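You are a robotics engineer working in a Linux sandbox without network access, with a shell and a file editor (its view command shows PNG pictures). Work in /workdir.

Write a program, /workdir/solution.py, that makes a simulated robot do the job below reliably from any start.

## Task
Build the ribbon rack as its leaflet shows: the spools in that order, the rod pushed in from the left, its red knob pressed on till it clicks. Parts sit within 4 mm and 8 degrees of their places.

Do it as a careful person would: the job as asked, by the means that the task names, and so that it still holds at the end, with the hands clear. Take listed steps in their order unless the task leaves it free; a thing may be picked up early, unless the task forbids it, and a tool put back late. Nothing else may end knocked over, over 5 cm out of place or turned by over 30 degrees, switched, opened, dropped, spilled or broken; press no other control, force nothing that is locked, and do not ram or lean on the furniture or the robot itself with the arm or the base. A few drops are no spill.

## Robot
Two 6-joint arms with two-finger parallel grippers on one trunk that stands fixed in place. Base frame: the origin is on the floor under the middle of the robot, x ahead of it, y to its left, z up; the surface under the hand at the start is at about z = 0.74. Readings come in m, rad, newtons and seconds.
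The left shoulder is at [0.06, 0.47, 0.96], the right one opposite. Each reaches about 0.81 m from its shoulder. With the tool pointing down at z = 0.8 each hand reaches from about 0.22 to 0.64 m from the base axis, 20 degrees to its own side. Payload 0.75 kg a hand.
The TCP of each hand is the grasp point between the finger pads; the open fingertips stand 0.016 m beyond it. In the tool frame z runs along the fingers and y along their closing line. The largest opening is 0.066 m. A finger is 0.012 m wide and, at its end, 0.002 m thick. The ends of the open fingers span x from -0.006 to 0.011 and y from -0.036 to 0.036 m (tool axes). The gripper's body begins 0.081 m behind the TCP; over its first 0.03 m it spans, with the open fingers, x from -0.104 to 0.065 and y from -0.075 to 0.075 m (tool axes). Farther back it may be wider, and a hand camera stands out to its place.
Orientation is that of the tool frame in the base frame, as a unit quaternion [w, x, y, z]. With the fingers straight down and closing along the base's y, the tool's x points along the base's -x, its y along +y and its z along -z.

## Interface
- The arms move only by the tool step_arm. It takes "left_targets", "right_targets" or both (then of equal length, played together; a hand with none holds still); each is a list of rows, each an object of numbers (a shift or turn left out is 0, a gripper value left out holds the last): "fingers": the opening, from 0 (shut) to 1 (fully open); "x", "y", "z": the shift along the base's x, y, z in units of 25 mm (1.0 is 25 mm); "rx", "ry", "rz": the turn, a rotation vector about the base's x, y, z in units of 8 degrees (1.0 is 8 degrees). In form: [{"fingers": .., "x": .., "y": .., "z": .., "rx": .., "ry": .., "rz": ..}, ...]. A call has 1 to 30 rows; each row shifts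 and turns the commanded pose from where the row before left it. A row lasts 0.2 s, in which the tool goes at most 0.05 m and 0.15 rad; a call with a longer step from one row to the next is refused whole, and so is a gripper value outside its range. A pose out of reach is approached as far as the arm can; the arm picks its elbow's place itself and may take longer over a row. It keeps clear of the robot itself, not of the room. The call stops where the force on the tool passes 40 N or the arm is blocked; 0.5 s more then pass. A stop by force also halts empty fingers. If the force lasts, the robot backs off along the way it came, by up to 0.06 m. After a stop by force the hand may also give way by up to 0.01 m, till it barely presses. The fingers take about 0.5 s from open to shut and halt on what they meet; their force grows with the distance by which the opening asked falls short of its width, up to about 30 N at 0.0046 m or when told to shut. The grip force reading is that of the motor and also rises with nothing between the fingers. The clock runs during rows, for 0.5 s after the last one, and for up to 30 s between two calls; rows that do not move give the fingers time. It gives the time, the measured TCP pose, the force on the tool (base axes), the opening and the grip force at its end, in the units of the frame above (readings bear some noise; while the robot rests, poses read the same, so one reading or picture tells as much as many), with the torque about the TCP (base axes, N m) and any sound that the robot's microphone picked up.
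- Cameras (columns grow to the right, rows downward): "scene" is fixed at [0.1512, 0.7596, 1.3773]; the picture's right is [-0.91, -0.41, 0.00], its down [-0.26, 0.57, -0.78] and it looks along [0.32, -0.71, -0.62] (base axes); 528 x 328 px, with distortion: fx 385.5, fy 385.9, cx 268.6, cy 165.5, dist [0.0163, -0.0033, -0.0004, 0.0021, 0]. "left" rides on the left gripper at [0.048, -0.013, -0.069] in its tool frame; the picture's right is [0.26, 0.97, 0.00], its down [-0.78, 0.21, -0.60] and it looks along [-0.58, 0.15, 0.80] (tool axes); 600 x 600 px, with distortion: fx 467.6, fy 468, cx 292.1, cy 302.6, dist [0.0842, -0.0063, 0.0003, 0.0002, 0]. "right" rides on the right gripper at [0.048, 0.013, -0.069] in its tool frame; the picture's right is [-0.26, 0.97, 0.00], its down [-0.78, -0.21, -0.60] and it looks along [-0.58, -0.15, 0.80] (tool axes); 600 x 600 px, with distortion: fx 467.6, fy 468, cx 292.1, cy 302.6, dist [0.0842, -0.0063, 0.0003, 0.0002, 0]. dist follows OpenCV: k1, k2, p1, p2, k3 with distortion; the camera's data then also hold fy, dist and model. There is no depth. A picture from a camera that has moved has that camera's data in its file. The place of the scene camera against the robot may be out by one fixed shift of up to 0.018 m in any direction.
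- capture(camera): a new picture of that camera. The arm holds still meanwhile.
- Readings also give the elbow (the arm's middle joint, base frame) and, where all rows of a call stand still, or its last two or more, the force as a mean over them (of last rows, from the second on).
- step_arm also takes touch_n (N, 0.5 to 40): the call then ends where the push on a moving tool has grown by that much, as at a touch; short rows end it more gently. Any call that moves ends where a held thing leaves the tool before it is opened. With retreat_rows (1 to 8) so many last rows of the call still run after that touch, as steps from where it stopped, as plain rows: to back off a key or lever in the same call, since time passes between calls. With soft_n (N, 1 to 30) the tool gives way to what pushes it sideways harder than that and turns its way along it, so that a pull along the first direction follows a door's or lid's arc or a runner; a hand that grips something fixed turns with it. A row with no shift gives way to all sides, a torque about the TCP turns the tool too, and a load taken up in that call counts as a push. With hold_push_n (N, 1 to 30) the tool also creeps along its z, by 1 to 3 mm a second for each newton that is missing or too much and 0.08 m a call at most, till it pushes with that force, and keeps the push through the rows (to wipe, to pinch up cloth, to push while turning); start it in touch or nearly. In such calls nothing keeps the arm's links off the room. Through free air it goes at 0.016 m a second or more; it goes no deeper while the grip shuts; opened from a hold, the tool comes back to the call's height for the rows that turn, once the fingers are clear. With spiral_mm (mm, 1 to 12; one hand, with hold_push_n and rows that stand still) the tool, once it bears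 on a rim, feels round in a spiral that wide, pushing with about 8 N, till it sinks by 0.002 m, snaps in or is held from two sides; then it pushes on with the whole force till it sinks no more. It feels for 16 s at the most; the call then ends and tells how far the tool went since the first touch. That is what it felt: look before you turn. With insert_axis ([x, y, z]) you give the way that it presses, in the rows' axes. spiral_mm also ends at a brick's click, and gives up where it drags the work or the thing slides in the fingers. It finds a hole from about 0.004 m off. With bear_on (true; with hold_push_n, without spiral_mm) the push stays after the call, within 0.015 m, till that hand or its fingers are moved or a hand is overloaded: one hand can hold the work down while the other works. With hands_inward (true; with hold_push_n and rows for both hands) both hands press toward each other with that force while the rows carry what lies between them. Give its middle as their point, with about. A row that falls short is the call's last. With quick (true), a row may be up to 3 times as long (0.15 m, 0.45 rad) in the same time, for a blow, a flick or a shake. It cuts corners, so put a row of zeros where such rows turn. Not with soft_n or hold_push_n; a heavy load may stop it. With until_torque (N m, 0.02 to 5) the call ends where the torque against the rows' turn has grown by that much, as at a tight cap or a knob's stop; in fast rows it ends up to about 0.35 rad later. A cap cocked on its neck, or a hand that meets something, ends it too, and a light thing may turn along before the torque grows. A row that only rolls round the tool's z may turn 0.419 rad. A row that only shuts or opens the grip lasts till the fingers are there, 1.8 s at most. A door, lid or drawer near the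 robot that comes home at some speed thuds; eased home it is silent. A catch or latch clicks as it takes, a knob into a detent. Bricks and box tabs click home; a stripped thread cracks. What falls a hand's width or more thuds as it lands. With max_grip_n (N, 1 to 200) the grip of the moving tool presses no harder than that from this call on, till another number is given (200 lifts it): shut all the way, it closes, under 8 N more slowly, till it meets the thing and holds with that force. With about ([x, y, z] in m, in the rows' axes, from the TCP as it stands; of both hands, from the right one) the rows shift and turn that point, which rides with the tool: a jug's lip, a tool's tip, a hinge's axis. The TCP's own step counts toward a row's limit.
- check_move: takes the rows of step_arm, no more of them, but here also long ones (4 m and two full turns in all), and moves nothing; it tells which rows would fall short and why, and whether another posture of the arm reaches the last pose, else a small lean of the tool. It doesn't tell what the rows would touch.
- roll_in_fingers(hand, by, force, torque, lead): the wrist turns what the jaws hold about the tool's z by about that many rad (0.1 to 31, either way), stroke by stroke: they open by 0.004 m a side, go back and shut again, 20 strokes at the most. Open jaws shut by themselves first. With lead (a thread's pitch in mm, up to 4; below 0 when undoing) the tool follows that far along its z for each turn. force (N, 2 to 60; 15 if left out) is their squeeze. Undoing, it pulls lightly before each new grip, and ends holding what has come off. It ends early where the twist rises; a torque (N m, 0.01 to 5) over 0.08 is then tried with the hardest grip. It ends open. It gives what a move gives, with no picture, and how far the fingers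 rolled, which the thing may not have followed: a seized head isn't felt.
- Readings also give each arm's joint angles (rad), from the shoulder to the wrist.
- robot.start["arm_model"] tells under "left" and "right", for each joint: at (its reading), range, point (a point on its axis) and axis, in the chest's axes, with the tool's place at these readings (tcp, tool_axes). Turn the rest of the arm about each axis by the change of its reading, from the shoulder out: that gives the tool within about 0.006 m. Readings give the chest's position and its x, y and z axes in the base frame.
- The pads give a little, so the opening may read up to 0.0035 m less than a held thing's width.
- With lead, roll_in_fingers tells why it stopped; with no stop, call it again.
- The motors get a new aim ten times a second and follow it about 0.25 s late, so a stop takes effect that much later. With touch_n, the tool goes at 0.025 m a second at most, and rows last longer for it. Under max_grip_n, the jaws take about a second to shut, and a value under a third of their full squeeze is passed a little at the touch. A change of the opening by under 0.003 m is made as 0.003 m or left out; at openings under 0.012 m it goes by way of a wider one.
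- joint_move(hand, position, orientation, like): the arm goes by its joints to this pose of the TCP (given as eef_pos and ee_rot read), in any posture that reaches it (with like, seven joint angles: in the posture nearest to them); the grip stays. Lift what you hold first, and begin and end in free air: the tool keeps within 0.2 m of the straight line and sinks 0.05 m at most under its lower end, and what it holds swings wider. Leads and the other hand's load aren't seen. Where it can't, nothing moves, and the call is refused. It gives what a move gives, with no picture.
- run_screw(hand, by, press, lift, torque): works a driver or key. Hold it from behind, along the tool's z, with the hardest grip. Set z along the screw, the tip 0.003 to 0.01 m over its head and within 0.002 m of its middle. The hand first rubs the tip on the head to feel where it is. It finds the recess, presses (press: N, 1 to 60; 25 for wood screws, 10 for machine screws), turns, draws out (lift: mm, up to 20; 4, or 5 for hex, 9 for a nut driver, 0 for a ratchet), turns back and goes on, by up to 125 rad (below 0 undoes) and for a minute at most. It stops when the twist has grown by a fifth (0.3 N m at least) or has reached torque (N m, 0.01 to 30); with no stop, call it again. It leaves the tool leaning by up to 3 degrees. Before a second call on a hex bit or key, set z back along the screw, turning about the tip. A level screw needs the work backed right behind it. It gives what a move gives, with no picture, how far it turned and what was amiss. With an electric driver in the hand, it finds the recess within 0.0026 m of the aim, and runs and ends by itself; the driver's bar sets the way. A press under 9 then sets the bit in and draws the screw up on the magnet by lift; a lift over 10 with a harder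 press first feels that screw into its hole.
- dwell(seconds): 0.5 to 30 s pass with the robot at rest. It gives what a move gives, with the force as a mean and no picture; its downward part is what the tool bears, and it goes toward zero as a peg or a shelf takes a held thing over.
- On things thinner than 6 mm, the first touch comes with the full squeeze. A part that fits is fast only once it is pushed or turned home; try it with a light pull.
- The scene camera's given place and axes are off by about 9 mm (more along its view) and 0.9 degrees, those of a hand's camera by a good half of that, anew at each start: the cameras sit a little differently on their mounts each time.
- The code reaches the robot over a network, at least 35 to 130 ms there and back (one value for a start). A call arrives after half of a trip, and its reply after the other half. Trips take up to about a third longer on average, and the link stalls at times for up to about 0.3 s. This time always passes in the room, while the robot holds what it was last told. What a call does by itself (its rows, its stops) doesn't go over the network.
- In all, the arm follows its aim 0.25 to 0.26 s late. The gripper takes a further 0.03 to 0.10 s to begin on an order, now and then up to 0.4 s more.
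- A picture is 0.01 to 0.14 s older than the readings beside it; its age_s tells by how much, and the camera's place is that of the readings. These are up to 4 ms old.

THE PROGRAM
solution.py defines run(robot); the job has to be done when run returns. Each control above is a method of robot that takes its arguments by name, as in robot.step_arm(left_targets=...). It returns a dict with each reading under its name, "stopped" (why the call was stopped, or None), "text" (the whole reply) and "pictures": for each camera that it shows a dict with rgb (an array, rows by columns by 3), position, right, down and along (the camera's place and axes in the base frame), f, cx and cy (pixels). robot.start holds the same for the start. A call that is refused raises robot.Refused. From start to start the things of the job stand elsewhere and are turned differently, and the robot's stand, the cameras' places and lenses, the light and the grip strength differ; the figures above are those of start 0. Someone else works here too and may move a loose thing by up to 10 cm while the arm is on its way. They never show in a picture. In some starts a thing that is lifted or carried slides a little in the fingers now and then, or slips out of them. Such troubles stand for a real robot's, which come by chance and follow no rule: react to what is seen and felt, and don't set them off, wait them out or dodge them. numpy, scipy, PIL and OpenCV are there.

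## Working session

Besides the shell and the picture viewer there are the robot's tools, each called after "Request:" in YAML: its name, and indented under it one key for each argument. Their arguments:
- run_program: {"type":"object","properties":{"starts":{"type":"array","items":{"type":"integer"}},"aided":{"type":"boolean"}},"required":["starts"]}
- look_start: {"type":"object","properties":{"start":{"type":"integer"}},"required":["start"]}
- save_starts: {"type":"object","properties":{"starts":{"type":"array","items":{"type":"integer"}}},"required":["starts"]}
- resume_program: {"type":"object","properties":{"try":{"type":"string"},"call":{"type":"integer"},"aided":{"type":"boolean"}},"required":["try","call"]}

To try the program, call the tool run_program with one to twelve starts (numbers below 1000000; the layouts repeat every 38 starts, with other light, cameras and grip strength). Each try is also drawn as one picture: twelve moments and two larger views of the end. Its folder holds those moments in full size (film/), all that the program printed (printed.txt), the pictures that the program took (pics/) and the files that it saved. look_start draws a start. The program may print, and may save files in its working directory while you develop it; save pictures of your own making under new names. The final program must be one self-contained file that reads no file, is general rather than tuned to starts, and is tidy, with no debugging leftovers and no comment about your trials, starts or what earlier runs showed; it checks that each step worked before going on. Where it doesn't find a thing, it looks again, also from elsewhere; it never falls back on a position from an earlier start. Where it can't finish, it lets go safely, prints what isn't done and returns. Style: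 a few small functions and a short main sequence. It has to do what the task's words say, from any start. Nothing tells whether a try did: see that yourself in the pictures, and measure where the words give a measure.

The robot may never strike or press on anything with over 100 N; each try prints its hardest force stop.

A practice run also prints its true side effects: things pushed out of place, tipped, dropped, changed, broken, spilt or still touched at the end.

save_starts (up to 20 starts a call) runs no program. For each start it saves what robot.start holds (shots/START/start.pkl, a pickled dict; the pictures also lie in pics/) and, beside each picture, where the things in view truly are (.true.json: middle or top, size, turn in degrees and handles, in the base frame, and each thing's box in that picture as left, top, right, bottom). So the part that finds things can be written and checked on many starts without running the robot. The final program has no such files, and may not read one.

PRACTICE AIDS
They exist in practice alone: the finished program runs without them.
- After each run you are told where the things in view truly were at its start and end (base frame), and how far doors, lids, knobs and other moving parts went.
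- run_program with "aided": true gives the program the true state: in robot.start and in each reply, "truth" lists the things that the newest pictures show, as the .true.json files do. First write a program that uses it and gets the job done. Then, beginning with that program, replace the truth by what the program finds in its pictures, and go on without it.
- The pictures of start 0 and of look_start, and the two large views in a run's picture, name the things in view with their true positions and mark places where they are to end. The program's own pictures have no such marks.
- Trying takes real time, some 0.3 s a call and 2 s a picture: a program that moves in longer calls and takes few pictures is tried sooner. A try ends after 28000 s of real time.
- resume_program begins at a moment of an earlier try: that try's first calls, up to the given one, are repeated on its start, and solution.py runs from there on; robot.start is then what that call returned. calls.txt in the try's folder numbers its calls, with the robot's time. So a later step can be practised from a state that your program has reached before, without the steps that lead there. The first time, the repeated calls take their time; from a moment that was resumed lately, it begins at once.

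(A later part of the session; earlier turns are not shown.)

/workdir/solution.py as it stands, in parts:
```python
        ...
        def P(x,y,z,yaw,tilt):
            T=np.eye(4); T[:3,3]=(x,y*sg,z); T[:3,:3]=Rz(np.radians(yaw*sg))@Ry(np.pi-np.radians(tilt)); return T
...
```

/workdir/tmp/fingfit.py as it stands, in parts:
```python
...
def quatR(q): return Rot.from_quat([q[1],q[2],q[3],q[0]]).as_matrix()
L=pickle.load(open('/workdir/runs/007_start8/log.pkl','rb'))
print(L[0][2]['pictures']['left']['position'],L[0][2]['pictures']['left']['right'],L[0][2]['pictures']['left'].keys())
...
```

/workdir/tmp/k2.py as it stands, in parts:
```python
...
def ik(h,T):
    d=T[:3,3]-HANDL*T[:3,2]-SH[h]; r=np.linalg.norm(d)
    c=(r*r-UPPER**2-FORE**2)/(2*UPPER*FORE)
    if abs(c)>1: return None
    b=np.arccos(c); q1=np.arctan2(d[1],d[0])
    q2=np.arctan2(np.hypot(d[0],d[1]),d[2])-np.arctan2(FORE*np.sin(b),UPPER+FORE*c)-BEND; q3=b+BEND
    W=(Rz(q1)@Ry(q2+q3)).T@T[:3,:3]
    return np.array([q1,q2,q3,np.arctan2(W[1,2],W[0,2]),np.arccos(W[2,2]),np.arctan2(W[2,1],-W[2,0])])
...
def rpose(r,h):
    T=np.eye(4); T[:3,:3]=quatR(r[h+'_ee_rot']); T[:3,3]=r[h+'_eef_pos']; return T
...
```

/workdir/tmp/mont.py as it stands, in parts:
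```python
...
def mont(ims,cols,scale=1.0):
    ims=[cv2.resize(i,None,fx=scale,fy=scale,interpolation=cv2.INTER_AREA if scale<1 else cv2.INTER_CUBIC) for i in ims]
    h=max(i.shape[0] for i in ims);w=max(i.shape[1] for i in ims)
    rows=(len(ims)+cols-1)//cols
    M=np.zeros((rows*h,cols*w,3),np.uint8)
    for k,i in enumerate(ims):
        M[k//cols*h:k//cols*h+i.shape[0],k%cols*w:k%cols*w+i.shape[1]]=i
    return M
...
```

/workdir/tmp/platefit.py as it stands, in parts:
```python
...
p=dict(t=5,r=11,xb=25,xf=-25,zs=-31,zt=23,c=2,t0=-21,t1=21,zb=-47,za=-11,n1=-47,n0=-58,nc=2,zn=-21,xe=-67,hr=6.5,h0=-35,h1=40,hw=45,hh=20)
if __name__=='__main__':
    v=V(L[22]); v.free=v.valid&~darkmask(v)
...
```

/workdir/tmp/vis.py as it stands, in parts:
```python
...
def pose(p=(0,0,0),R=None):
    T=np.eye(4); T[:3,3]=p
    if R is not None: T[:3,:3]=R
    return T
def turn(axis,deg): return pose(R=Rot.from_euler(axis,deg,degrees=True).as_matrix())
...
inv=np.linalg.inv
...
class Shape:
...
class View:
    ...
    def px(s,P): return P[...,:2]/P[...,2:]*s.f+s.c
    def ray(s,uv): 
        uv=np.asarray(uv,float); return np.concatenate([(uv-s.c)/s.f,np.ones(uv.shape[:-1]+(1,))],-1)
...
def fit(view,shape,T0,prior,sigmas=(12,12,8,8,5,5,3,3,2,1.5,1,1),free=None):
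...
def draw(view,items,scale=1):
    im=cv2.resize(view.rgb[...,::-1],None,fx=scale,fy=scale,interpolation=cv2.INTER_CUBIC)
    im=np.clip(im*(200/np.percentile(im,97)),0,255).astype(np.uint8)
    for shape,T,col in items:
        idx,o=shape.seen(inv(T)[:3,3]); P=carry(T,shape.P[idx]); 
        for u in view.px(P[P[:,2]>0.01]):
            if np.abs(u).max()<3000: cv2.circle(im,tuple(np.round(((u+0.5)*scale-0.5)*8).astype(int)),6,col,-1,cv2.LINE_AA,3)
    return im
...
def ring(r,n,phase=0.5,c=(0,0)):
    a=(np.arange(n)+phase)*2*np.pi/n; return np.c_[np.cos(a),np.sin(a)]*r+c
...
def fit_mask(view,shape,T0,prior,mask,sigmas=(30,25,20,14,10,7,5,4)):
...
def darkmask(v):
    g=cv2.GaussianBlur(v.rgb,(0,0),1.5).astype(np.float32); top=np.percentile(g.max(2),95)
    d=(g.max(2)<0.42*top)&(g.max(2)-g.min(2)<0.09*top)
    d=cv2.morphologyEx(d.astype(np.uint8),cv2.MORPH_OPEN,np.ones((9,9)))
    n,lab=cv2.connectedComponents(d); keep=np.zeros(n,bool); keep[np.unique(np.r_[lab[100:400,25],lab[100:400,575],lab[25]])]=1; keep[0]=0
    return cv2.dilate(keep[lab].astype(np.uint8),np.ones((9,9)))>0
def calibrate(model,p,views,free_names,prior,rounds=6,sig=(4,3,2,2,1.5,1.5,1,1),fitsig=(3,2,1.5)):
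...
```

```bash
cd /workdir; head -c 7500 runs/008_start3/printed.txt
```

```text
clock: 3.1
left_eef_pos: [0.3473, 0.292, 1.0089]
left_ee_rot: [-0.01, 0.003, 1.0, 0.006]
left_force: [6.4, -4.6, 2.0]
left_ft_torque: [0.03, 0.08, 0.05]
left_opening: 0.066
left_grasp_force: 0.0
left_joint angles: [0.553, -0.04, 0.0, 1.789, 0.0, 1.415, 0.548]
left_elbow: [0.0999, 0.4451, 1.2621]
right_eef_pos: [0.3501, -0.2018, 0.8979]
right_ee_rot: [-0.004, 0.002, 1.0, -0.004]
right_force: [0.5, -0.2, 2.7]
right_ft_torque: [0.0, 0.03, 0.09]
right_opening: 0.066
right_grasp_force: 0.1
right_joint angles: [0.747, 0.246, 0.0, 1.805, -0.002, 1.1, 0.749]
right_elbow: [0.1559, -0.3811, 1.2359]
chest position: [-0.0001, 0.0, 0.9599]
chest axes: [[1.0, 0.0, 0.0], [0.0, 1.0, 0.0], [0.0, 0.0, 1.0]]
ik-read [-0.6   1.91 -1.53  1.53  1.51  1.62] lag [ 3.3  -6.4   1.59  0.47 -6.51 -0.92]
right far [ 0  1  1 -1 -1  0] lag [ 2.47 -6.19 -1.77  2.06 -1.88 -2.59] tau [ 0.09 -1.34 -0.93  0.01  0.05 -0.06] 4.7 None False
right step [ 1  1 -1  1  1  1] lag [  0.91  -9.38 -13.08   4.17   1.4    2.04] tau [-0.17  0.4   2.28 -0.26  1.26 -0.12] 6.1 None False
right step [-1 -1  1 -1 -1 -1] lag [ -3.52 -25.13  -3.59   1.85  -1.04  -4.56] tau [ 0.19  0.54 -2.17  0.26 -1.58  0.14] 7.9 None False
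right step [ 1  1 -1  1  1  1] lag [  4.08  -8.84 -12.69   1.02   3.21   4.82] tau [-0.37  0.07  1.75 -0.35  1.03 -0.15] 9.5 None False
right small [-1 -1  1 -1 -1 -1] lag [ -4.64 -19.78  -1.94  -1.15  -0.09  -4.82] tau [-0.06 -0.34 -1.26  0.16 -0.61  0.15] 10.9 None False
right far [ 1  1 -1 -1 -1  1] lag [  6.16 -14.17 -10.31  -9.05  -0.47   9.31] tau [-0.83 -0.36  0.88 -0.08  1.01 -0.06] 14.7 None False
right step [ 1  1 -1  1  1  1] lag [  4.25 -15.47  -8.64  -0.14  -0.01  10.91] tau [-0.94  0.08  1.87 -0.13  1.62 -0.14] 16.2 None False
right step [-1 -1  1 -1 -1 -1] lag [  2.4  -44.2   16.04  -8.26 -14.32   3.73] tau [ 1.48  0.12 -2.66  0.08 -2.33  0.12] 17.7 None False
right step [ 1  1 -1  1  1  1] lag [  4.09 -10.18  -6.07  -5.63  -6.5   16.05] tau [-1.03  0.34  2.52 -0.04  2.06 -0.14] 19.3 None False
right small [-1 -1  1 -1 -1 -1] lag [ -1.24 -22.29   3.51  -5.87  -6.91   6.8 ] tau [ 1.01 -0.73 -1.71  0.01 -1.18  0.02] 20.7 None False
right far [ 1 -1  1  1 -1 -1] lag [  4.05 -27.6   -9.24   1.09  -5.74  -6.33] tau [-0.36  1.24 -0.55 -0.09 -0.76  0.05] 25.5 None False
right step [ 1  1 -1  1  1  1] lag [  2.18  -4.82 -19.28   7.73   4.73   5.11] tau [ 0.2   0.37  1.96 -0.11  1.17 -0.13] 26.9 None False
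right step [-1 -1  1 -1 -1 -1] lag [  2.91 -36.61   9.39  -3.89 -13.03  -3.69] tau [-0.22  0.46 -2.09  0.1  -1.42  0.16] 28.5 None False
right step [ 1  1 -1  1  1  1] lag [  3.78 -11.14  -9.9   -0.67   0.73  11.7 ] tau [-0.26  0.63  2.86 -0.24  1.69 -0.13] 30.1 None False
right small [-1 -1  1 -1 -1 -1] lag [ -2.71 -23.96   4.61   2.73  -7.81   0.59] tau [ 0.19 -0.63 -1.69  0.1  -0.87  0.04] 31.5 None False
right far [-1 -1 -1 -1  1  1] lag [ -1.2  -29.67 -17.04  -1.81   6.33   7.51] tau [ 0.29  1.78  0.71  0.11 -0.24 -0.06] 34.9 None False
right step [ 1  1 -1  1  1  1] lag [  0.77  -9.82 -10.37   4.32  -7.06   3.8 ] tau [-0.26  0.28  2.33 -0.18  1.5  -0.14] 36.3 None False
right step [-1 -1  1 -1 -1 -1] lag [  6.4  -30.75  -6.79  -5.53   1.72   4.87] tau [ 0.49  0.48 -2.13  0.23 -1.62  0.16] 37.9 None False
right step [ 1  1 -1  1  1  1] lag [  7.51 -13.45  -6.83   2.74  -3.7   13.19] tau [-0.16  0.6   2.49 -0.14  1.51 -0.14] 39.5 None False
right small [-1 -1  1 -1 -1 -1] lag [  0.88 -24.5   -3.11  -6.48  -0.27   2.47] tau [ 0.19 -0.39 -1.65  0.19 -0.97  0.14] 40.9 None False
right far [ 1 -1  1  1 -1  1] lag [  6.72 -17.04  -3.79  -1.18   0.86  18.99] tau [ 0.32  0.03 -1.89  0.03 -1.11 -0.11] 44.6 None False
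right step [ 1  1 -1  1  1  1] lag [  7.82  -4.75 -14.6    3.07   4.14   7.15] tau [ 0.22  0.32  1.72 -0.06  0.85 -0.13] 46.0 None False
right step [-1 -1  1 -1 -1 -1] lag [ -0.77 -18.99  -3.44  -3.79   1.84   0.1 ] tau [ 0.25 -0.17 -2.07  0.28 -1.15  0.11] 47.7 None False
right step [ 1  1 -1  1  1  1] lag [  7.06  -4.33 -12.5    6.57   1.82   4.21] tau [-0.15  0.58  2.   -0.24  0.88 -0.11] 49.3 None False
right small [-1 -1  1 -1 -1 -1] lag [  1.28 -15.46  -1.67  -0.3   -2.67   1.62] tau [ 0.21 -0.22 -0.96  0.33 -0.36  0.14] 50.7 None False
dict_keys(['stopped', 'text', 'right hand would fall short', 'truth', 'pictures']) right hand would fall short: row 1, 2 (row 1: the arm would meet the robot's body; short by 0.069 m and 0.157 rad; no clear posture reaches the last pose from here; it does with the tool turned by [-0.192, 0.192, 0.0] rad about the base axes)
clock: 53.2
left_eef_pos: [0.3497, 0.202, 0.8983]
left_ee_rot: [-0.002, 0.005, 1.0, 0.003]
left_force: [2.0, -0.1, 2.8]
left_ft_torque: [0.07, -0.01, -0.08]
left_opening: 0.066
left_grasp_force: 0.0
left_joint angles: [0.747, 0.244, 0.0, 1.806, 0.0, 1.1, 0.738]
left_elbow: [0.1559, 0.3811, 1.2369]
right_eef_pos: [0.2968, -0.419, 0.9923]
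right_ee_rot: [-0.015, 0.002, 1.0, -0.003]
right_force: [-0.8, 1.9, -3.9]
right_ft_torque: [0.03, -0.13, -0.08]
right_opening: 0.066
right_grasp_force: 0.0
right_joint angles: [0.211, -0.337, 0.0, 2.147, 0.0, 1.363, 0.213]
right_elbow: [0.018, -0.4791, 1.263]
chest position: [-0.0001, 0.0, 0.9599]
chest axes: [[1.0, 0.0, 0.0], [0.0, 1.0, 0.0], [0.0, 0.0, 1.0]]
ik-read [-1494.38    -0.44     2.43     1.93    -3.4  -1476.26] lag [ -2.32  -2.04  -3.37  -1.93  -1.6  -11.43]
left far [ 0  1  1  1 -1  0] lag [-2.07 -6.22 -0.93 -1.99  0.14 -9.05] tau [ 0.34 -1.2  -1.08  0.19 -0.14  0.06] 54.8 None False
left step [ 1  1 -1  1  1  1] lag [  4.58  -9.17 -15.37   4.93   3.46   3.36] tau [-0.1   0.38  2.27 -0.17  1.28 -0.1 ] 56.2 None False
left step [-1 -1  1 -1 -1 -1] lag [ -2.9  -34.68  11.17   1.66  -8.17  -5.68] tau [-0.03  0.01 -2.41  0.1  -1.53  0.1 ] 57.7 None False
left step [ 1  1 -1  1  1  1] lag [  3.04  -8.91 -13.64   1.95   7.33   1.37] tau [-0.33  0.89  2.69 -0.33  1.34 -0.13] 59.4 None False
left small [-1 -1  1 -1 -1 -1] lag [ -6.89 -22.24  -0.04  -2.91   0.26  -4.17] tau [ 0.17 -0.24 -1.49  0.2  -0.82  0.1 ] 60.8 None False
left far [-1  1 -1  1 -1 -1] lag [ -3.01 -11.03 -17.67   4.67  -1.95  -1.64] tau [ 1.05  0.51  3.2  -0.21  2.62  0.07] 64.6 None False
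left step [ 1  1 -1  1  1  1] lag [  3.81 -11.85 -13.43   4.3   -3.98   5.89] tau [ 1.11  1.33  3.68 -0.48  2.65 -0.1 ] 66.0 None False
left step [-1 -1  1 -1 -1 -1] lag [ -1.33 -35.39  -4.53   8.33  -1.57  -8.24] tau [-1.19 -0.09 -3.23  0.21 -2.64  0.04] 67.6 None False
left step [ 1  1 -1  1  1  1] lag [  0.27  -7.83 -25.58   0.68   5.69   8.12] tau [ 0.94  1.15  3.26 -0.5   2.32 -0.14] 69.2 None False
left small [-1 -1  1 -1 -1 -1] lag [ -3.28 -19.63 -13.87  -0.11   6.45   0.71] tau [-0.23 -1.47 -2.58  0.52 -1.55  0.11] 70.5 None False
left far [-1 -1  1 -1 -1  1] lag [ -5.77 -33.77   2.28  -0.19 -11.04   3.94] tau [-0.07 -0.05 -2.89 -0.02 -1.8  -0.03] 75.1 None False
left step [ 1  1 -1  1  1  1] lag [  3.06  -2.87 -27.7   -0.36   8.12   9.86] tau [-0.47  0.48  2.56 -0.3   1.5  -0.12] 76.5 None False
left step [-1 -1  1 -1 -1 -1] lag [ -5.37 -32.38  -6.07   0.06  -2.48  -9.69] tau [ 0.44 -0.05 -2.67  0.22 -1.64  0.1 ] 78.1 None False
left step [ 1  1 -1  1  1  1] lag [ -0.12  -8.04 -23.45   6.24   4.01  -0.86] tau [ 0.57  0.4   2.6   0.04  1.55 -0.09] 79.7 None False
left small [-1 -1  1 -1 -1 -1] lag [ -6.97 -19.58 -12.14  -0.62   2.67 -11.57] tau [ 0.43  0.03 -0.92  0.3  -0.54  0.15] 81.1 None False
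left far [ 1 -1 -1  1  1 -1] lag [  0.41 -30.71 -10.75   1.6    0.74   1.37] tau [-0.74  1.25  0.29 -0.29 -0.35 -0.05] 84.3 
```

```bash
cd /workdir/tmp; cat > fr.py <<'E'
import pickle
from k2 import *
np.set_printoptions(precision=1,suppress=True,linewidth=200)
Mv=pickle.load(open('/workdir/runs/006_start8/moves.pkl','rb'))
u0=None
for i,m in enumerate(Mv):
    if m['h']!='right' or m['bad']: continue
    r=m['r']; T=np.eye(4);T[:3,:3]=m['R'];T[:3,3]=m['p']
    u=ik('right',T); q=ik('right',rpose(r,'right'))
    if u0 is not None and np.abs(u-u0).max()<0.03 and i<75: print(i,'du',(u-u0)*1e3,'dq',(q-q0)*1e3,'lag',(u-q)*1e3)
    u0,q0=u,q
E
python3 fr.py
```

```text
27 du [-3.6  3.5 -5.9  1.1  1.5 -4.7] dq [ 0.1 -0.5 -2.8 -0.2  0.2 -2.2] lag [ -2.4 -12.3 -17.4  13.8  -1.1 -17.4]
28 du [-3.6  3.5 -6.   1.1  1.6 -4.6] dq [-0.2  0.2 -1.1  1.9 -1.8 -9.3] lag [ -5.8  -9.  -22.3  12.9   2.3 -12.8]
29 du [-3.5  3.5 -6.   1.1  1.6 -4.6] dq [-1.8 -0.1 -5.4 -0.6 -0.5 -1.9] lag [ -7.5  -5.4 -22.8  14.6   4.4 -15.5]
30 du [-3.5  3.5 -6.   1.1  1.6 -4.6] dq [-4.   0.2 -5.1  2.7  2.2 -4.4] lag [ -7.1  -2.1 -23.8  13.    3.8 -15.7]
31 du [-3.5  3.6 -6.1  1.1  1.7 -4.6] dq [-3.6 -1.  -4.5 -0.3 -0.9 -3.9] lag [ -7.    2.5 -25.4  14.4   6.4 -16.4]
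32 du [ 3.5 -3.6  6.1 -1.1 -1.7  4.6] dq [-0.4  0.2 -0.7  0.2  0.4 -0.6] lag [ -3.1  -1.3 -18.6  13.2   4.3 -11.3]
33 du [ 3.5 -3.5  6.  -1.1 -1.6  4.6] dq [ 0.  -0.2 -0.1  0.1  0.3 -0.1] lag [  0.4  -4.6 -12.5  12.    2.4  -6.6]
34 du [ 3.5 -3.5  6.  -1.1 -1.6  4.6] dq [-0.4 -0.7  1.1  1.2 -2.3 -0.8] lag [ 4.4 -7.4 -7.6  9.7  3.  -1.2]
35 du [ 3.6 -3.5  6.  -1.1 -1.6  4.6] dq [ 6.7  0.7  5.4 -1.3 -1.7  8.3] lag [  1.3 -11.6  -7.1   9.9   3.1  -4.8]
36 du [ 3.6 -3.5  5.9 -1.1 -1.5  4.7] dq [ 0.6 -0.8  5.7 -2.4 -2.8  2.9] lag [  4.3 -14.3  -6.9  11.2   4.4  -3. ]
37 du [ 3.6 -3.4  5.9 -1.1 -1.5  4.7] dq [ 5.1 -2.2  4.2 -1.1 -0.7  6.1] lag [  2.8 -15.5  -5.2  11.3   3.6  -4.4]
38 du [ 3.6 -3.4  5.8 -1.1 -1.5  4.7] dq [ 3.4 -7.9  9.3  0.4 -2.3  3.6] lag [  3.  -11.   -8.7   9.8   4.4  -3.4]
39 du [ 3.6 -3.4  5.8 -1.1 -1.5  4.7] dq [ 4.1 -2.8  3.2 -0.7  0.6  4.5] lag [  2.5 -11.6  -6.1   9.3   2.4  -3.2]
40 du [ 3.7 -3.4  5.7 -1.1 -1.4  4.7] dq [ 5.4 -1.6  5.5 -2.8 -0.8  7.6] lag [  0.7 -13.4  -6.   11.    1.7  -6. ]
41 du [ 3.7 -3.3  5.7 -1.1 -1.4  4.7] dq [ 3.9 -5.7  7.9 -1.  -1.1  4.8] lag [  0.6 -11.   -8.2  11.    1.5  -6.1]
42 du [-3.7  3.3 -5.7  1.1  1.4 -4.7] dq [-0.5 -0.9  1.5  1.1 -2.5 -0.8] lag [ -2.6  -6.8 -15.3  10.9   5.4 -10. ]
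43 du [-3.7  3.4 -5.7  1.1  1.4 -4.7] dq [ 0.1  0.  -0.5  0.1  0.4 -0. ] lag [ -6.4  -3.5 -20.6  11.9   6.3 -14.7]
44 du [-3.6  3.4 -5.8  1.1  1.5 -4.7] dq [-2.5  0.8 -2.1 -0.5  2.5 -2.6] lag [ -7.6  -0.9 -24.2  13.6   5.3 -16.9]
45 du [-3.6  3.4 -5.8  1.1  1.5 -4.7] dq [-2.9  0.6 -5.7 -2.1  0.5 -2.3] lag [ -8.3   2.  -24.4  16.8   6.3 -19.3]
46 du [-3.6  3.4 -5.9  1.1  1.5 -4.7] dq [-3.4 -0.7 -3.6  2.6  1.5 -5.6] lag [ -8.5   6.1 -26.7  15.3   6.3 -18.3]
47 du [ 2.7  4.5 -7.7  0.2  3.7  1.9] dq [-1.  -0.3 -9.3  3.5  3.  -2.5] lag [ -4.7  10.9 -25.1  12.    7.  -14. ]
48 du [ 2.7  4.5 -7.7  0.2  3.7  1.8] dq [ 0.5  5.7 -8.1 -0.9  4.5  2.2] lag [ -2.5   9.7 -24.7  13.1   6.3 -14.4]
49 du [ 2.7  4.5 -7.8  0.2  3.8  1.8] dq [-0.6  2.9 -6.9  1.   3.7 -2. ] lag [  0.8  11.4 -25.6  12.4   6.3 -10.6]
50 du [ 2.7  4.6 -7.9  0.3  3.8  1.8] dq [ 0.4  4.  -6.9 -0.8  4.8  2. ] lag [  3.1  12.  -26.6  13.4   5.3 -10.8]
51 du [ 2.7  4.6 -7.9  0.3  3.8  1.7] dq [ 2.   5.7 -9.8  0.7  4.2 -1.4] lag [  3.7  10.9 -24.7  13.    4.9  -7.7]
52 du [-2.7 -4.6  7.9 -0.3 -3.8 -1.7] dq [ 0.1  0.6 -1.1  0.1  0.5 -0.1] lag [  1.    5.6 -15.7  12.6   0.7  -9.4]
53 du [-2.7 -4.6  7.9 -0.3 -3.8 -1.8] dq [ 0.4 -0.5  1.3 -1.3 -3.3  1.6] lag [ -2.1   1.6  -9.2  13.6   0.2 -12.7]
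54 du [-2.7 -4.5  7.8 -0.2 -3.8 -1.8] dq [-0.5  0.3  4.5  1.4 -4.  -2.3] lag [ -4.3  -3.3  -5.9  12.    0.5 -12.2]
55 du [-2.7 -4.5  7.7 -0.2 -3.7 -1.8] dq [ 0.3  0.4  7.9 -0.6 -5.4  0.2] lag [ -7.4  -8.2  -6.   12.4   2.2 -14.3]
56 du [-2.7 -4.5  7.7 -0.2 -3.7 -1.9] dq [-1.5 -1.5  6.9 -2.3 -3.5  2.9] lag [ -8.6 -11.2  -5.1  14.5   2.  -19. ]
57 du [-2.8 -4.5  7.6 -0.2 -3.7 -1.9] dq [-2.9 -0.4  6.9  0.4 -4.4 -3.9] lag [ -8.5 -15.3  -4.4  13.8   2.7 -17. ]
58 du [-2.8 -4.5  7.6 -0.2 -3.7 -1.9] dq [-2.7 -6.  10.   2.9 -5.3 -3.4] lag [ -8.6 -13.7  -6.8  10.6   4.3 -15.5]
59 du [-2.8 -4.4  7.5 -0.2 -3.6 -1.9] dq [-4.1 -3.3  3.8  0.5 -1.4 -4.2] lag [ -7.3 -14.9  -3.    9.9   2.1 -13.2]
60 du [-2.8 -4.4  7.5 -0.2 -3.6 -2. ] dq [-2.7 -5.6  8.4 -1.6 -1.4  0.8] lag [ -7.4 -13.7  -3.9  11.3  -0.2 -16. ]
61 du [-2.9 -4.4  7.5 -0.2 -3.6 -2. ] dq [-2.8 -5.8  9.9 -0.5 -4.6 -1.5] lag [ -7.5 -12.3  -6.3  11.7   0.9 -16.5]
62 du [ 2.9  4.4 -7.5  0.2  3.6  2. ] dq [-0.1 -0.2  0.4 -0.  -0.2 -0.1] lag [ -4.5  -7.7 -14.2  11.9   4.6 -14.4]
63 du [ 2.8  4.4 -7.5  0.2  3.6  2. ] dq [-0.2 -1.4  2.  -0.1 -0.6 -0. ] lag [ -1.4  -1.9 -23.6  12.2   8.9 -12.4]
64 du [ 2.8  4.4 -7.5  0.2  3.6  1.9] dq [ 0.3  1.  -7.5  0.2  8.1 -1.5] lag [  1.1   1.6 -23.7  12.2   4.4  -8.9]
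65 du [ 2.8  4.5 -7.6  0.2  3.7  1.9] dq [ 2.4  0.8 -8.8  0.1  5.5  0.8] lag [  1.5   5.2 -22.4  12.3   2.6  -7.9]
66 du [ 2.8  4.5 -7.6  0.2  3.7  1.9] dq [ 1.3 -0.9 -7.5  0.8  1.3 -0.3] lag [  3.   10.6 -22.6  11.7   5.   -5.7]
67 du [ 0.  -3.3 -2.1  1.1  5.2 -1.8] dq [ 0.6  0.2 -5.   0.8  9.2 -1.5] lag [  2.4   7.  -19.6  12.    1.   -6. ]
68 du [ 0.  -3.3 -2.1  1.1  5.2 -1.8] dq [ 0.8  0.4 -2.6 -1.   4.3  2.6] lag [  1.6   3.3 -19.1  14.1   1.9 -10.4]
69 du [ 0.  -3.3 -2.1  1.1  5.2 -1.8] dq [ 0.3 -0.8  1.3  1.   2.6  1.4] lag [  1.3   0.9 -22.6  14.2   4.6 -13.6]
70 du [ 0.  -3.2 -2.2  1.1  5.2 -1.8] dq [-0.6  1.  -5.6  2.1  6.9 -3.1] lag [  1.9  -3.4 -19.2  13.2   2.9 -12.3]
71 du [ 0.  -3.2 -2.2  1.1  5.3 -1.8] dq [-0.4 -0.5 -1.9  2.7  3.2 -2.6] lag [  2.3  -6.1 -19.5  11.5   4.9 -11.5]
72 du [ 0.   3.2  2.2 -1.1 -5.3  1.8] dq [-0.   0.1 -0.9  0.2  0.8 -0.3] lag [  2.4  -3.  -16.4  10.3  -1.1  -9.4]
73 du [ 0.   3.2  2.2 -1.1 -5.2  1.8] dq [ 0.8 -0.9  1.1 -1.2 -7.2  2.4] lag [  1.6   1.1 -15.3  10.4   0.9 -10. ]
74 du [ 0.   3.3  2.1 -1.1 -5.2  1.8] dq [-0.4 -0.3  0.  -0.6 -7.2 -1.3] lag [  2.    4.7 -13.2   9.9   2.9  -6.9]
```

```bash
cd /workdir/tmp; cat > col.py <<'E'
import pickle,json
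from vis import *
import matplotlib; matplotlib.use('Agg')
E
python3 col.py 2>&1 | tail -1
cat > col.py <<'E'
import pickle,json
from vis import *; from mont import mont
np.set_printoptions(precision=2,suppress=True,linewidth=200)
def table(v):
    uv=np.stack(np.meshgrid(np.arange(20,580,8),np.arange(20,580,8)),-1).reshape(-1,2)
    d=v.ray(uv)@v.T[:3,:3].T; P=v.T[:3,3]+d*((0.74-v.T[2,3])/d[:,2])[:,None]
    l=v.log[uv[:,1],uv[:,0]]
    ok=(d[:,2]<0)&(P[:,0]>0.2)&(P[:,0]<0.65)&(l[:,1]-l[:,2]>0.12)&(l[:,1]>4.3)&(np.abs(l[:,0]-l[:,1])<0.3)
    return np.median(l[ok],0)
for run in ('005_start1','006_start8'):
    L=pickle.load(open(f'/workdir/runs/{run}/log.pkl','rb'))
    for h in ('left','right'):
        print(run,h,[ (np.exp(table(View(e[2]['pictures'][h])))-12).round().astype(int).tolist() for e in L if e[1]==h][:14])
canv=np.full((900,900,3),255,np.uint8); canv2=canv.copy()
for s in range(38):
    st=pickle.load(open(f'/workdir/shots/{s}/start.pkl','rb')); out=[]
    for h in ('left','right'):
        v=View(st['pictures'][h]); t=table(v); out.append((np.exp(t)-12).round())
        g=np.hypot(*np.gradient(v.log.mean(2)))
        uv=np.argwhere((cv2.dilate(g,np.ones((3,3)))<0.04)&v.valid)[::60]; l=v.log[uv[:,0],uv[:,1]]-t
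        for (y,x),c in zip(uv,l):
            col=tuple(int(k) for k in v.rgb[y,x,::-1])
            cv2.circle(canv,(int(450+300*(c[0]-c[1])),int(450-300*(c[1]-c[2]))),1,col,-1)
            cv2.circle(canv2,(int(450+300*(c[0]-c[2])),int(200-300*c.mean())),1,col,-1)
    if s<20: print(s,*out)
for c in (canv,canv2):
    for k in range(0,900,150): cv2.line(c,(k,0),(k,899),(200,200,200))
for k in range(0,900,150): cv2.line(canv,(0,k),(899,k),(200,200,200)); cv2.line(canv2,(0,k+50),(899,k+50),(200,200,200))
cv2.imwrite('a.png',np.c_[canv.transpose(2,0,1),canv2.transpose(2,0,1)].transpose(1,2,0))
E
python3 col.py
```

```text
ModuleNotFoundError: No module named 'matplotlib'
005_start1 left [[188, 154, 107], [196, 162, 113], [198, 163, 114], [189, 156, 111], [186, 153, 107], [198, 164, 114], [207, 171, 121]]
005_start1 right [[158, 133, 94], [163, 138, 97], [162, 136, 95], [163, 140, 101], [159, 135, 95], [165, 138, 97], [167, 141, 101], [162, 136, 96], [156, 131, 91], [135, 113, 78], [139, 117, 81], [182, 153, 109], [157, 133, 95], [167, 142, 103]]
006_start8 left [[178, 156, 113], [154, 136, 107], [173, 150, 110], [159, 139, 106]]
006_start8 right [[162, 140, 99], [138, 119, 84], [155, 135, 95], [157, 135, 95], [143, 124, 87], [148, 127, 89], [128, 109, 76], [155, 133, 93], [134, 114, 80], [145, 125, 88], [146, 126, 90], [153, 132, 93], [140, 124, 95], [121, 104, 81]]
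0 [166. 143. 104.] [157. 138. 108.]
1 [184. 152. 106.] [160. 137. 103.]
2 [169. 139.  96.] [175. 144. 104.]
3 [142. 125.  96.] [135. 117.  89.]
4 [198. 170. 127.] [177. 153. 113.]
5 [193. 159. 113.] [219. 181. 136.]
6 [145. 120.  83.] [173. 149. 116.]
7 [164. 137.  99.] [141. 127.  95.]
8 [173. 149. 109.] [166. 142. 105.]
9 [151. 127.  90.] [143. 123.  96.]
10 [180. 153. 107.] [174. 149. 108.]
11 [175. 149. 110.] [155. 136. 102.]
12 [199. 166. 120.] [240. 203. 150.]
13 [171. 146. 111.] [200. 170. 128.]
14 [172. 138.  94.] [206. 172. 122.]
15 [169. 149. 114.] [161. 139. 106.]
16 [160. 142. 106.] [174. 152. 114.]
17 [210. 182. 135.] [237. 202. 151.]
18 [183. 155. 108.] [174. 147. 108.]
19 [164. 133.  91.] [167. 141. 104.]
```

View /workdir/tmp/a.png

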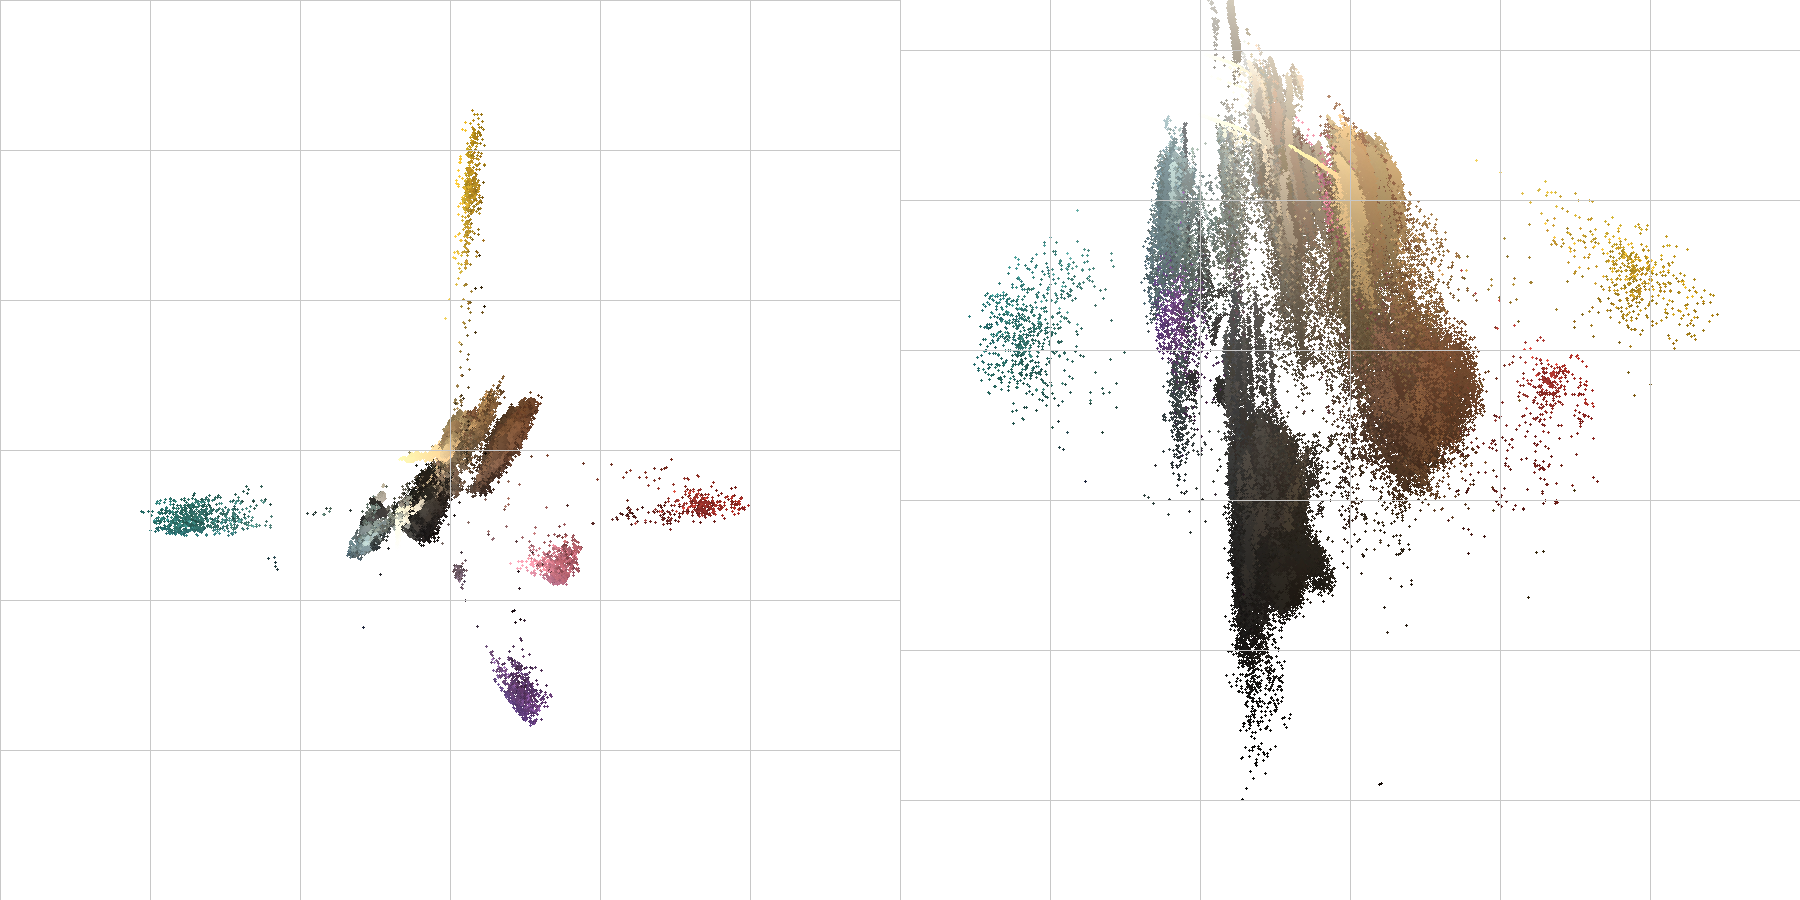

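```bash
cd /workdir/tmp; cat > cls.py <<'E'
from vis import *
COLOURS = {
    'table': (0, 0, -0.1, .04, .05, .35), 'wood': (.11, .11, -.3, .04, .07, .3), 'brown': (.17, .02, -.7, .07, .1, .25),
    'white': (-.09, -.18, 0, .04, .06, .4), 'black': (-.08, -.2, -1.1, .08, .08, .25), 'blue': (-.28, -.3, -.15, .07, .07, .4),
    'teal': (-.8, -.23, -.5, .2, .08, .4), 'purple': (.2, -.72, -.5, .1, .16, .4), 'pink': (.34, -.36, -.15, .1, .09, .35),
    'yellow': (.07, .75, -.3, .07, .25, .4), 'red': (.78, -.17, -.65, .18, .1, .35)}
def classify(v):
    l=v.log; f=np.stack([l[...,0]-l[...,1],l[...,1]-l[...,2],l.mean(2)],-1)
    tan=(np.abs(f[...,0]-0.16)<0.09)&(np.abs(f[...,1]-0.33)<0.11)&(f[...,2]>4.4)&(v.rgb[...,0]<250)
    f=f-np.median(f[tan],0); v.f3=f
    cost=[]
    for c in COLOURS.values():
        d=(f-c[:3])/c[3:]; d[...,:2]=np.where((v.rgb[...,:2]>250)&(d[...,:2]<0),0,d[...,:2])
        cost.append((d*d).sum(-1)+2*np.log(np.prod(c[3:])))
    v.cls=np.argmin(cost,0)
PAL=np.array([(150,200,220),(40,130,230),(20,50,110),(255,255,255),(0,0,0),(230,180,120),(130,130,0),(160,40,110),(200,150,255),(0,220,255),(0,0,220)],np.uint8)
def mask(v,c): return (np.where(v.cls==list(COLOURS).index(c),1,-1)*v.free).astype(np.float32)
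if __name__=='__main__':
    import pickle; from mont import mont
    ims=[]
    for s,h in ((3,'right'),(7,'right'),(12,'right'),(13,'right'),(14,'right'),(17,'left'),(5,'left'),(9,'left')):
        v=View(pickle.load(open(f'/workdir/shots/{s}/start.pkl','rb'))['pictures'][h]); classify(v); ims+=[v.rgb[...,::-1],PAL[v.cls]]
    for run,i in (('006_start8',16),('006_start8',20),('005_start1',25),('007_start8',20)):
        e=pickle.load(open(f'/workdir/runs/{run}/log.pkl','rb'))[i]; v=View(e[2]['pictures'][e[1]]); classify(v); ims+=[v.rgb[...,::-1],PAL[v.cls]]
    cv2.imwrite('a.png',mont(ims,6,0.5))
E
python3 cls.py
```

```text
(no output)
```

View /workdir/tmp/a.png

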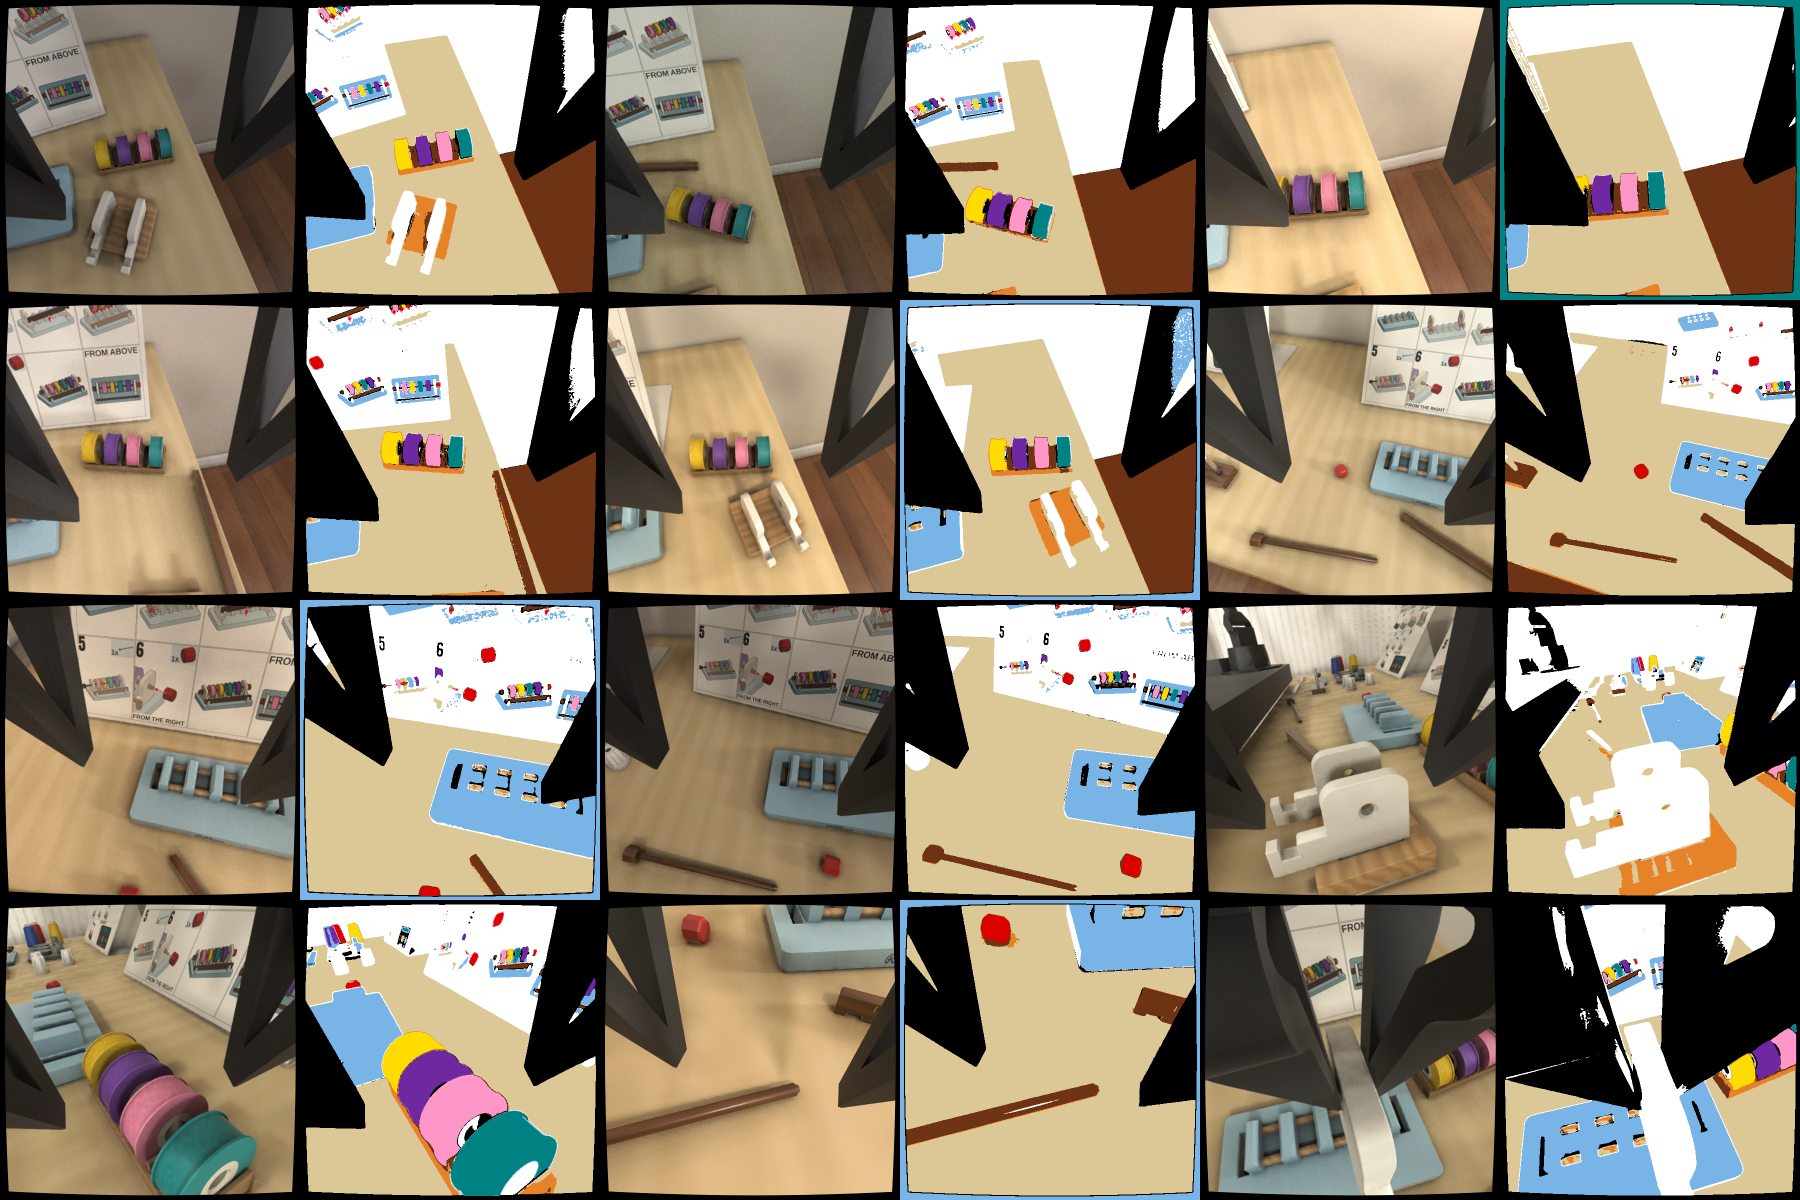

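```bash
cd /workdir/tmp; cat > shapes.py <<'E'
import pickle,sys
from cls import *; from mont import mont
from platefit import plate,pair,p as pp
np.set_printoptions(precision=2,suppress=True,linewidth=200)
LG={r:pickle.load(open(f'/workdir/runs/{r}/log.pkl','rb')) for r in ('005_start1','006_start8','007_start8')}
def V(r,i):
    e=LG[r][i]; v=View(e[2]['pictures'][e[1]]); classify(v); v.free=v.valid&~darkmask(v); return v
def lathe(prof,n,phase=0.5): return [(x,y,z) for y,r in prof for x,z in ring(r,n,phase)]
def circle(r,y,sg,n=16): return ([(x,y,z) for x,z in ring(r,n)],(0,sg,0))
C8=1/np.cos(np.pi/8)
def knob(p): return [lathe([(-p['h'],(p['r']-p['c'])*C8),(p['d']-p['h'],p['r']*C8),(p['h']-p['d'],p['r']*C8),(p['h'],(p['r']-p['c'])*C8)],8)],[]
def rod(p):
    S,_=knob(p); e=p['h']-210
    return S+[lathe([(0,p['s']),(e+p['tl'],p['s']),(e,p['tr'])],16)],[]
def spool(p):
    S=[lathe([(-10,p['R']),(p['f']-10,p['R'])],40),lathe([(10,p['R']),(10-p['f'],p['R'])],40),lathe([(-9.9,p['r']),(9.9,p['r'])],40)]
    return S,[circle(r,10*sg,sg) for sg in(-1,1) for r in (p['hub'],p['hole'])]
def spools(p):
    S,M=spool(p); return [np.array(s)+[0,y,0] for y in (-54,-18,18,54) for s in S],[(np.array(m)+[0,y,0],n) for y in (-54,-18,18,54) for m,n in M]
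pr=[.02,.02,.02,.07,.07,.07]
what=sys.argv[1]
if what=='plate':
    model,p=pair,dict(pp); vs=[V('006_start8',i) for i in range(10,18)]; W=pose((0.299,-0.321,0.791))@turn('z',7)@pose((0.021,0,0)); cl=['white']
    names='r xb xf zt za n1 n0 nc zn xe hr h0 h1 hw t'.split()
if what=='spool':
    model,p=spools,dict(R=26.5,f=1.5,r=25,hub=11,hole=6); vs=[V('006_start8',i) for i in range(18,22)]; W=pose((0.455,-0.254,0.771))@turn('z',8); cl=['pink','teal','yellow','purple']; names=list(p)
if what=='knob':
    model,p=knob,dict(h=10,r=11,c=2,d=2); vs=[V('005_start1',i) for i in range(19,23)]; W=pose((0.496,0.127,0.751))@turn('z',-45); cl=['red']; names='h c d'.split()
if what=='rod':
    model,p=rod,dict(h=8,r=11,c=2,d=2,s=4,tl=3,tr=2); vs=[V('005_start1',i) for i in (23,24,25)]; W=pose((0.303,0.163,0.748))@turn('z',13)@turn('x',2)@pose((0,0.097,0)); cl=['brown']; names=list(p)
sh=Shape(*model(p),gap=1.5)
for v in vs:
    m=(np.where(np.isin(v.cls,[list(COLOURS).index(c) for c in cl]),1,-1)*v.free).astype(np.float32)
    v.O=inv(v.T)@W
    if what=='knob':
        c=np.argwhere((m>0)&(np.arange(600)[:,None]>250)).mean(0)[::-1]; v.O[:3,3]=v.ray(c)*v.O[2,3]
    s2=Shape(model(p)[0][:-1]) if what=='plate' else sh
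    v.O=fit_mask(v,s2,v.O,pr,m,(40,30,25,20,14,10,7,5,4)); v.O,_,_=fit(v,sh,v.O,pr,(4,3,2),v.free)
calibrate(model,p,vs,names,pr,rounds=6,sig=(4,3,2,1.5,1.5,1))
print([round(v.q,2) for v in vs])
sh=Shape(*model(p),gap=1.5); ims=[]
for v in vs:
    k=4 if what=='knob' else 2 if what!='rod' else 1.5
    im=draw(v,[(sh,v.O,(0,255,0))],k); c=(v.px(v.O[:3,3])*k).astype(int).clip(300,600*k-300).astype(int); ims.append(im[c[1]-300:c[1]+300,c[0]-300:c[0]+300] if what!='rod' else im[400:])
cv2.imwrite(what+'.png',mont(ims[:6],3 if what=='plate' else 2,1))
E
for w in plate spool knob rod; do echo $w; python3 shapes.py $w | tail -3; done; python3 -c "
import cv2,numpy as np
a=[cv2.imread(f'/workdir/tmp/{w}.png') for w in ('spool','knob','rod')]
a=[cv2.resize(x,None,fx=.75,fy=.75,interpolation=cv2.INTER_AREA) for x in a[:2]]+[a[2]]
cv2.imwrite('/workdir/tmp/a.png',np.vstack([np.hstack(a[:2]),a[2]]))"
```

```text
plate
{'t': 4.97, 'r': 11.39, 'xb': 27.8, 'xf': -28.01, 'zs': -31.0, 'zt': 22.81, 'c': 2.0, 't0': -21.0, 't1': 21.0, 'zb': -47.0, 'za': -9.45, 'n1': -46.75, 'n0': -58.41, 'nc': 0.0, 'zn': -19.24, 'xe': -65.14, 'hr': 6.53, 'h0': -35.96, 'h1': 39.81, 'hw': 44.94, 'hh': 20.0} q 0.82
{'t': 4.98, 'r': 11.39, 'xb': 27.79, 'xf': -27.97, 'zs': -31.0, 'zt': 22.78, 'c': 2.0, 't0': -21.0, 't1': 21.0, 'zb': -47.0, 'za': -9.48, 'n1': -46.69, 'n0': -58.38, 'nc': -0.01, 'zn': -19.32, 'xe': -65.05, 'hr': 6.54, 'h0': -35.85, 'h1': 39.85, 'hw': 44.95, 'hh': 20.0} q 0.82
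[np.float64(0.84), np.float64(0.85), np.float64(0.83), np.float64(0.86), np.float64(0.85), np.float64(0.78), np.float64(0.73), np.float64(0.84)]
spool
{'R': 26.77, 'f': -0.13, 'r': 25.66, 'hub': 13.06, 'hole': 7.83} q 0.85
{'R': 26.77, 'f': -0.14, 'r': 25.55, 'hub': 13.07, 'hole': 7.82} q 0.86
[np.float64(0.84), np.float64(0.85), np.float64(0.86), np.float64(0.89)]
knob
{'h': 9.25, 'r': 11.0, 'c': 2.3, 'd': 0.64} q 0.88
{'h': 9.25, 'r': 11.0, 'c': 1.98, 'd': 0.67} q 0.89
[np.float64(0.89), np.float64(0.86), np.float64(0.91), np.float64(0.92)]
rod
{'h': 7.43, 'r': 10.99, 'c': -0.35, 'd': 0.02, 's': 3.68, 'tl': 2.56, 'tr': 1.81} q 0.92
{'h': 7.4, 'r': 10.98, 'c': -0.34, 'd': 0.02, 's': 3.68, 'tl': 2.56, 'tr': 1.82} q 0.92
[np.float64(0.96), np.float64(0.81), np.float64(1.0)]
```

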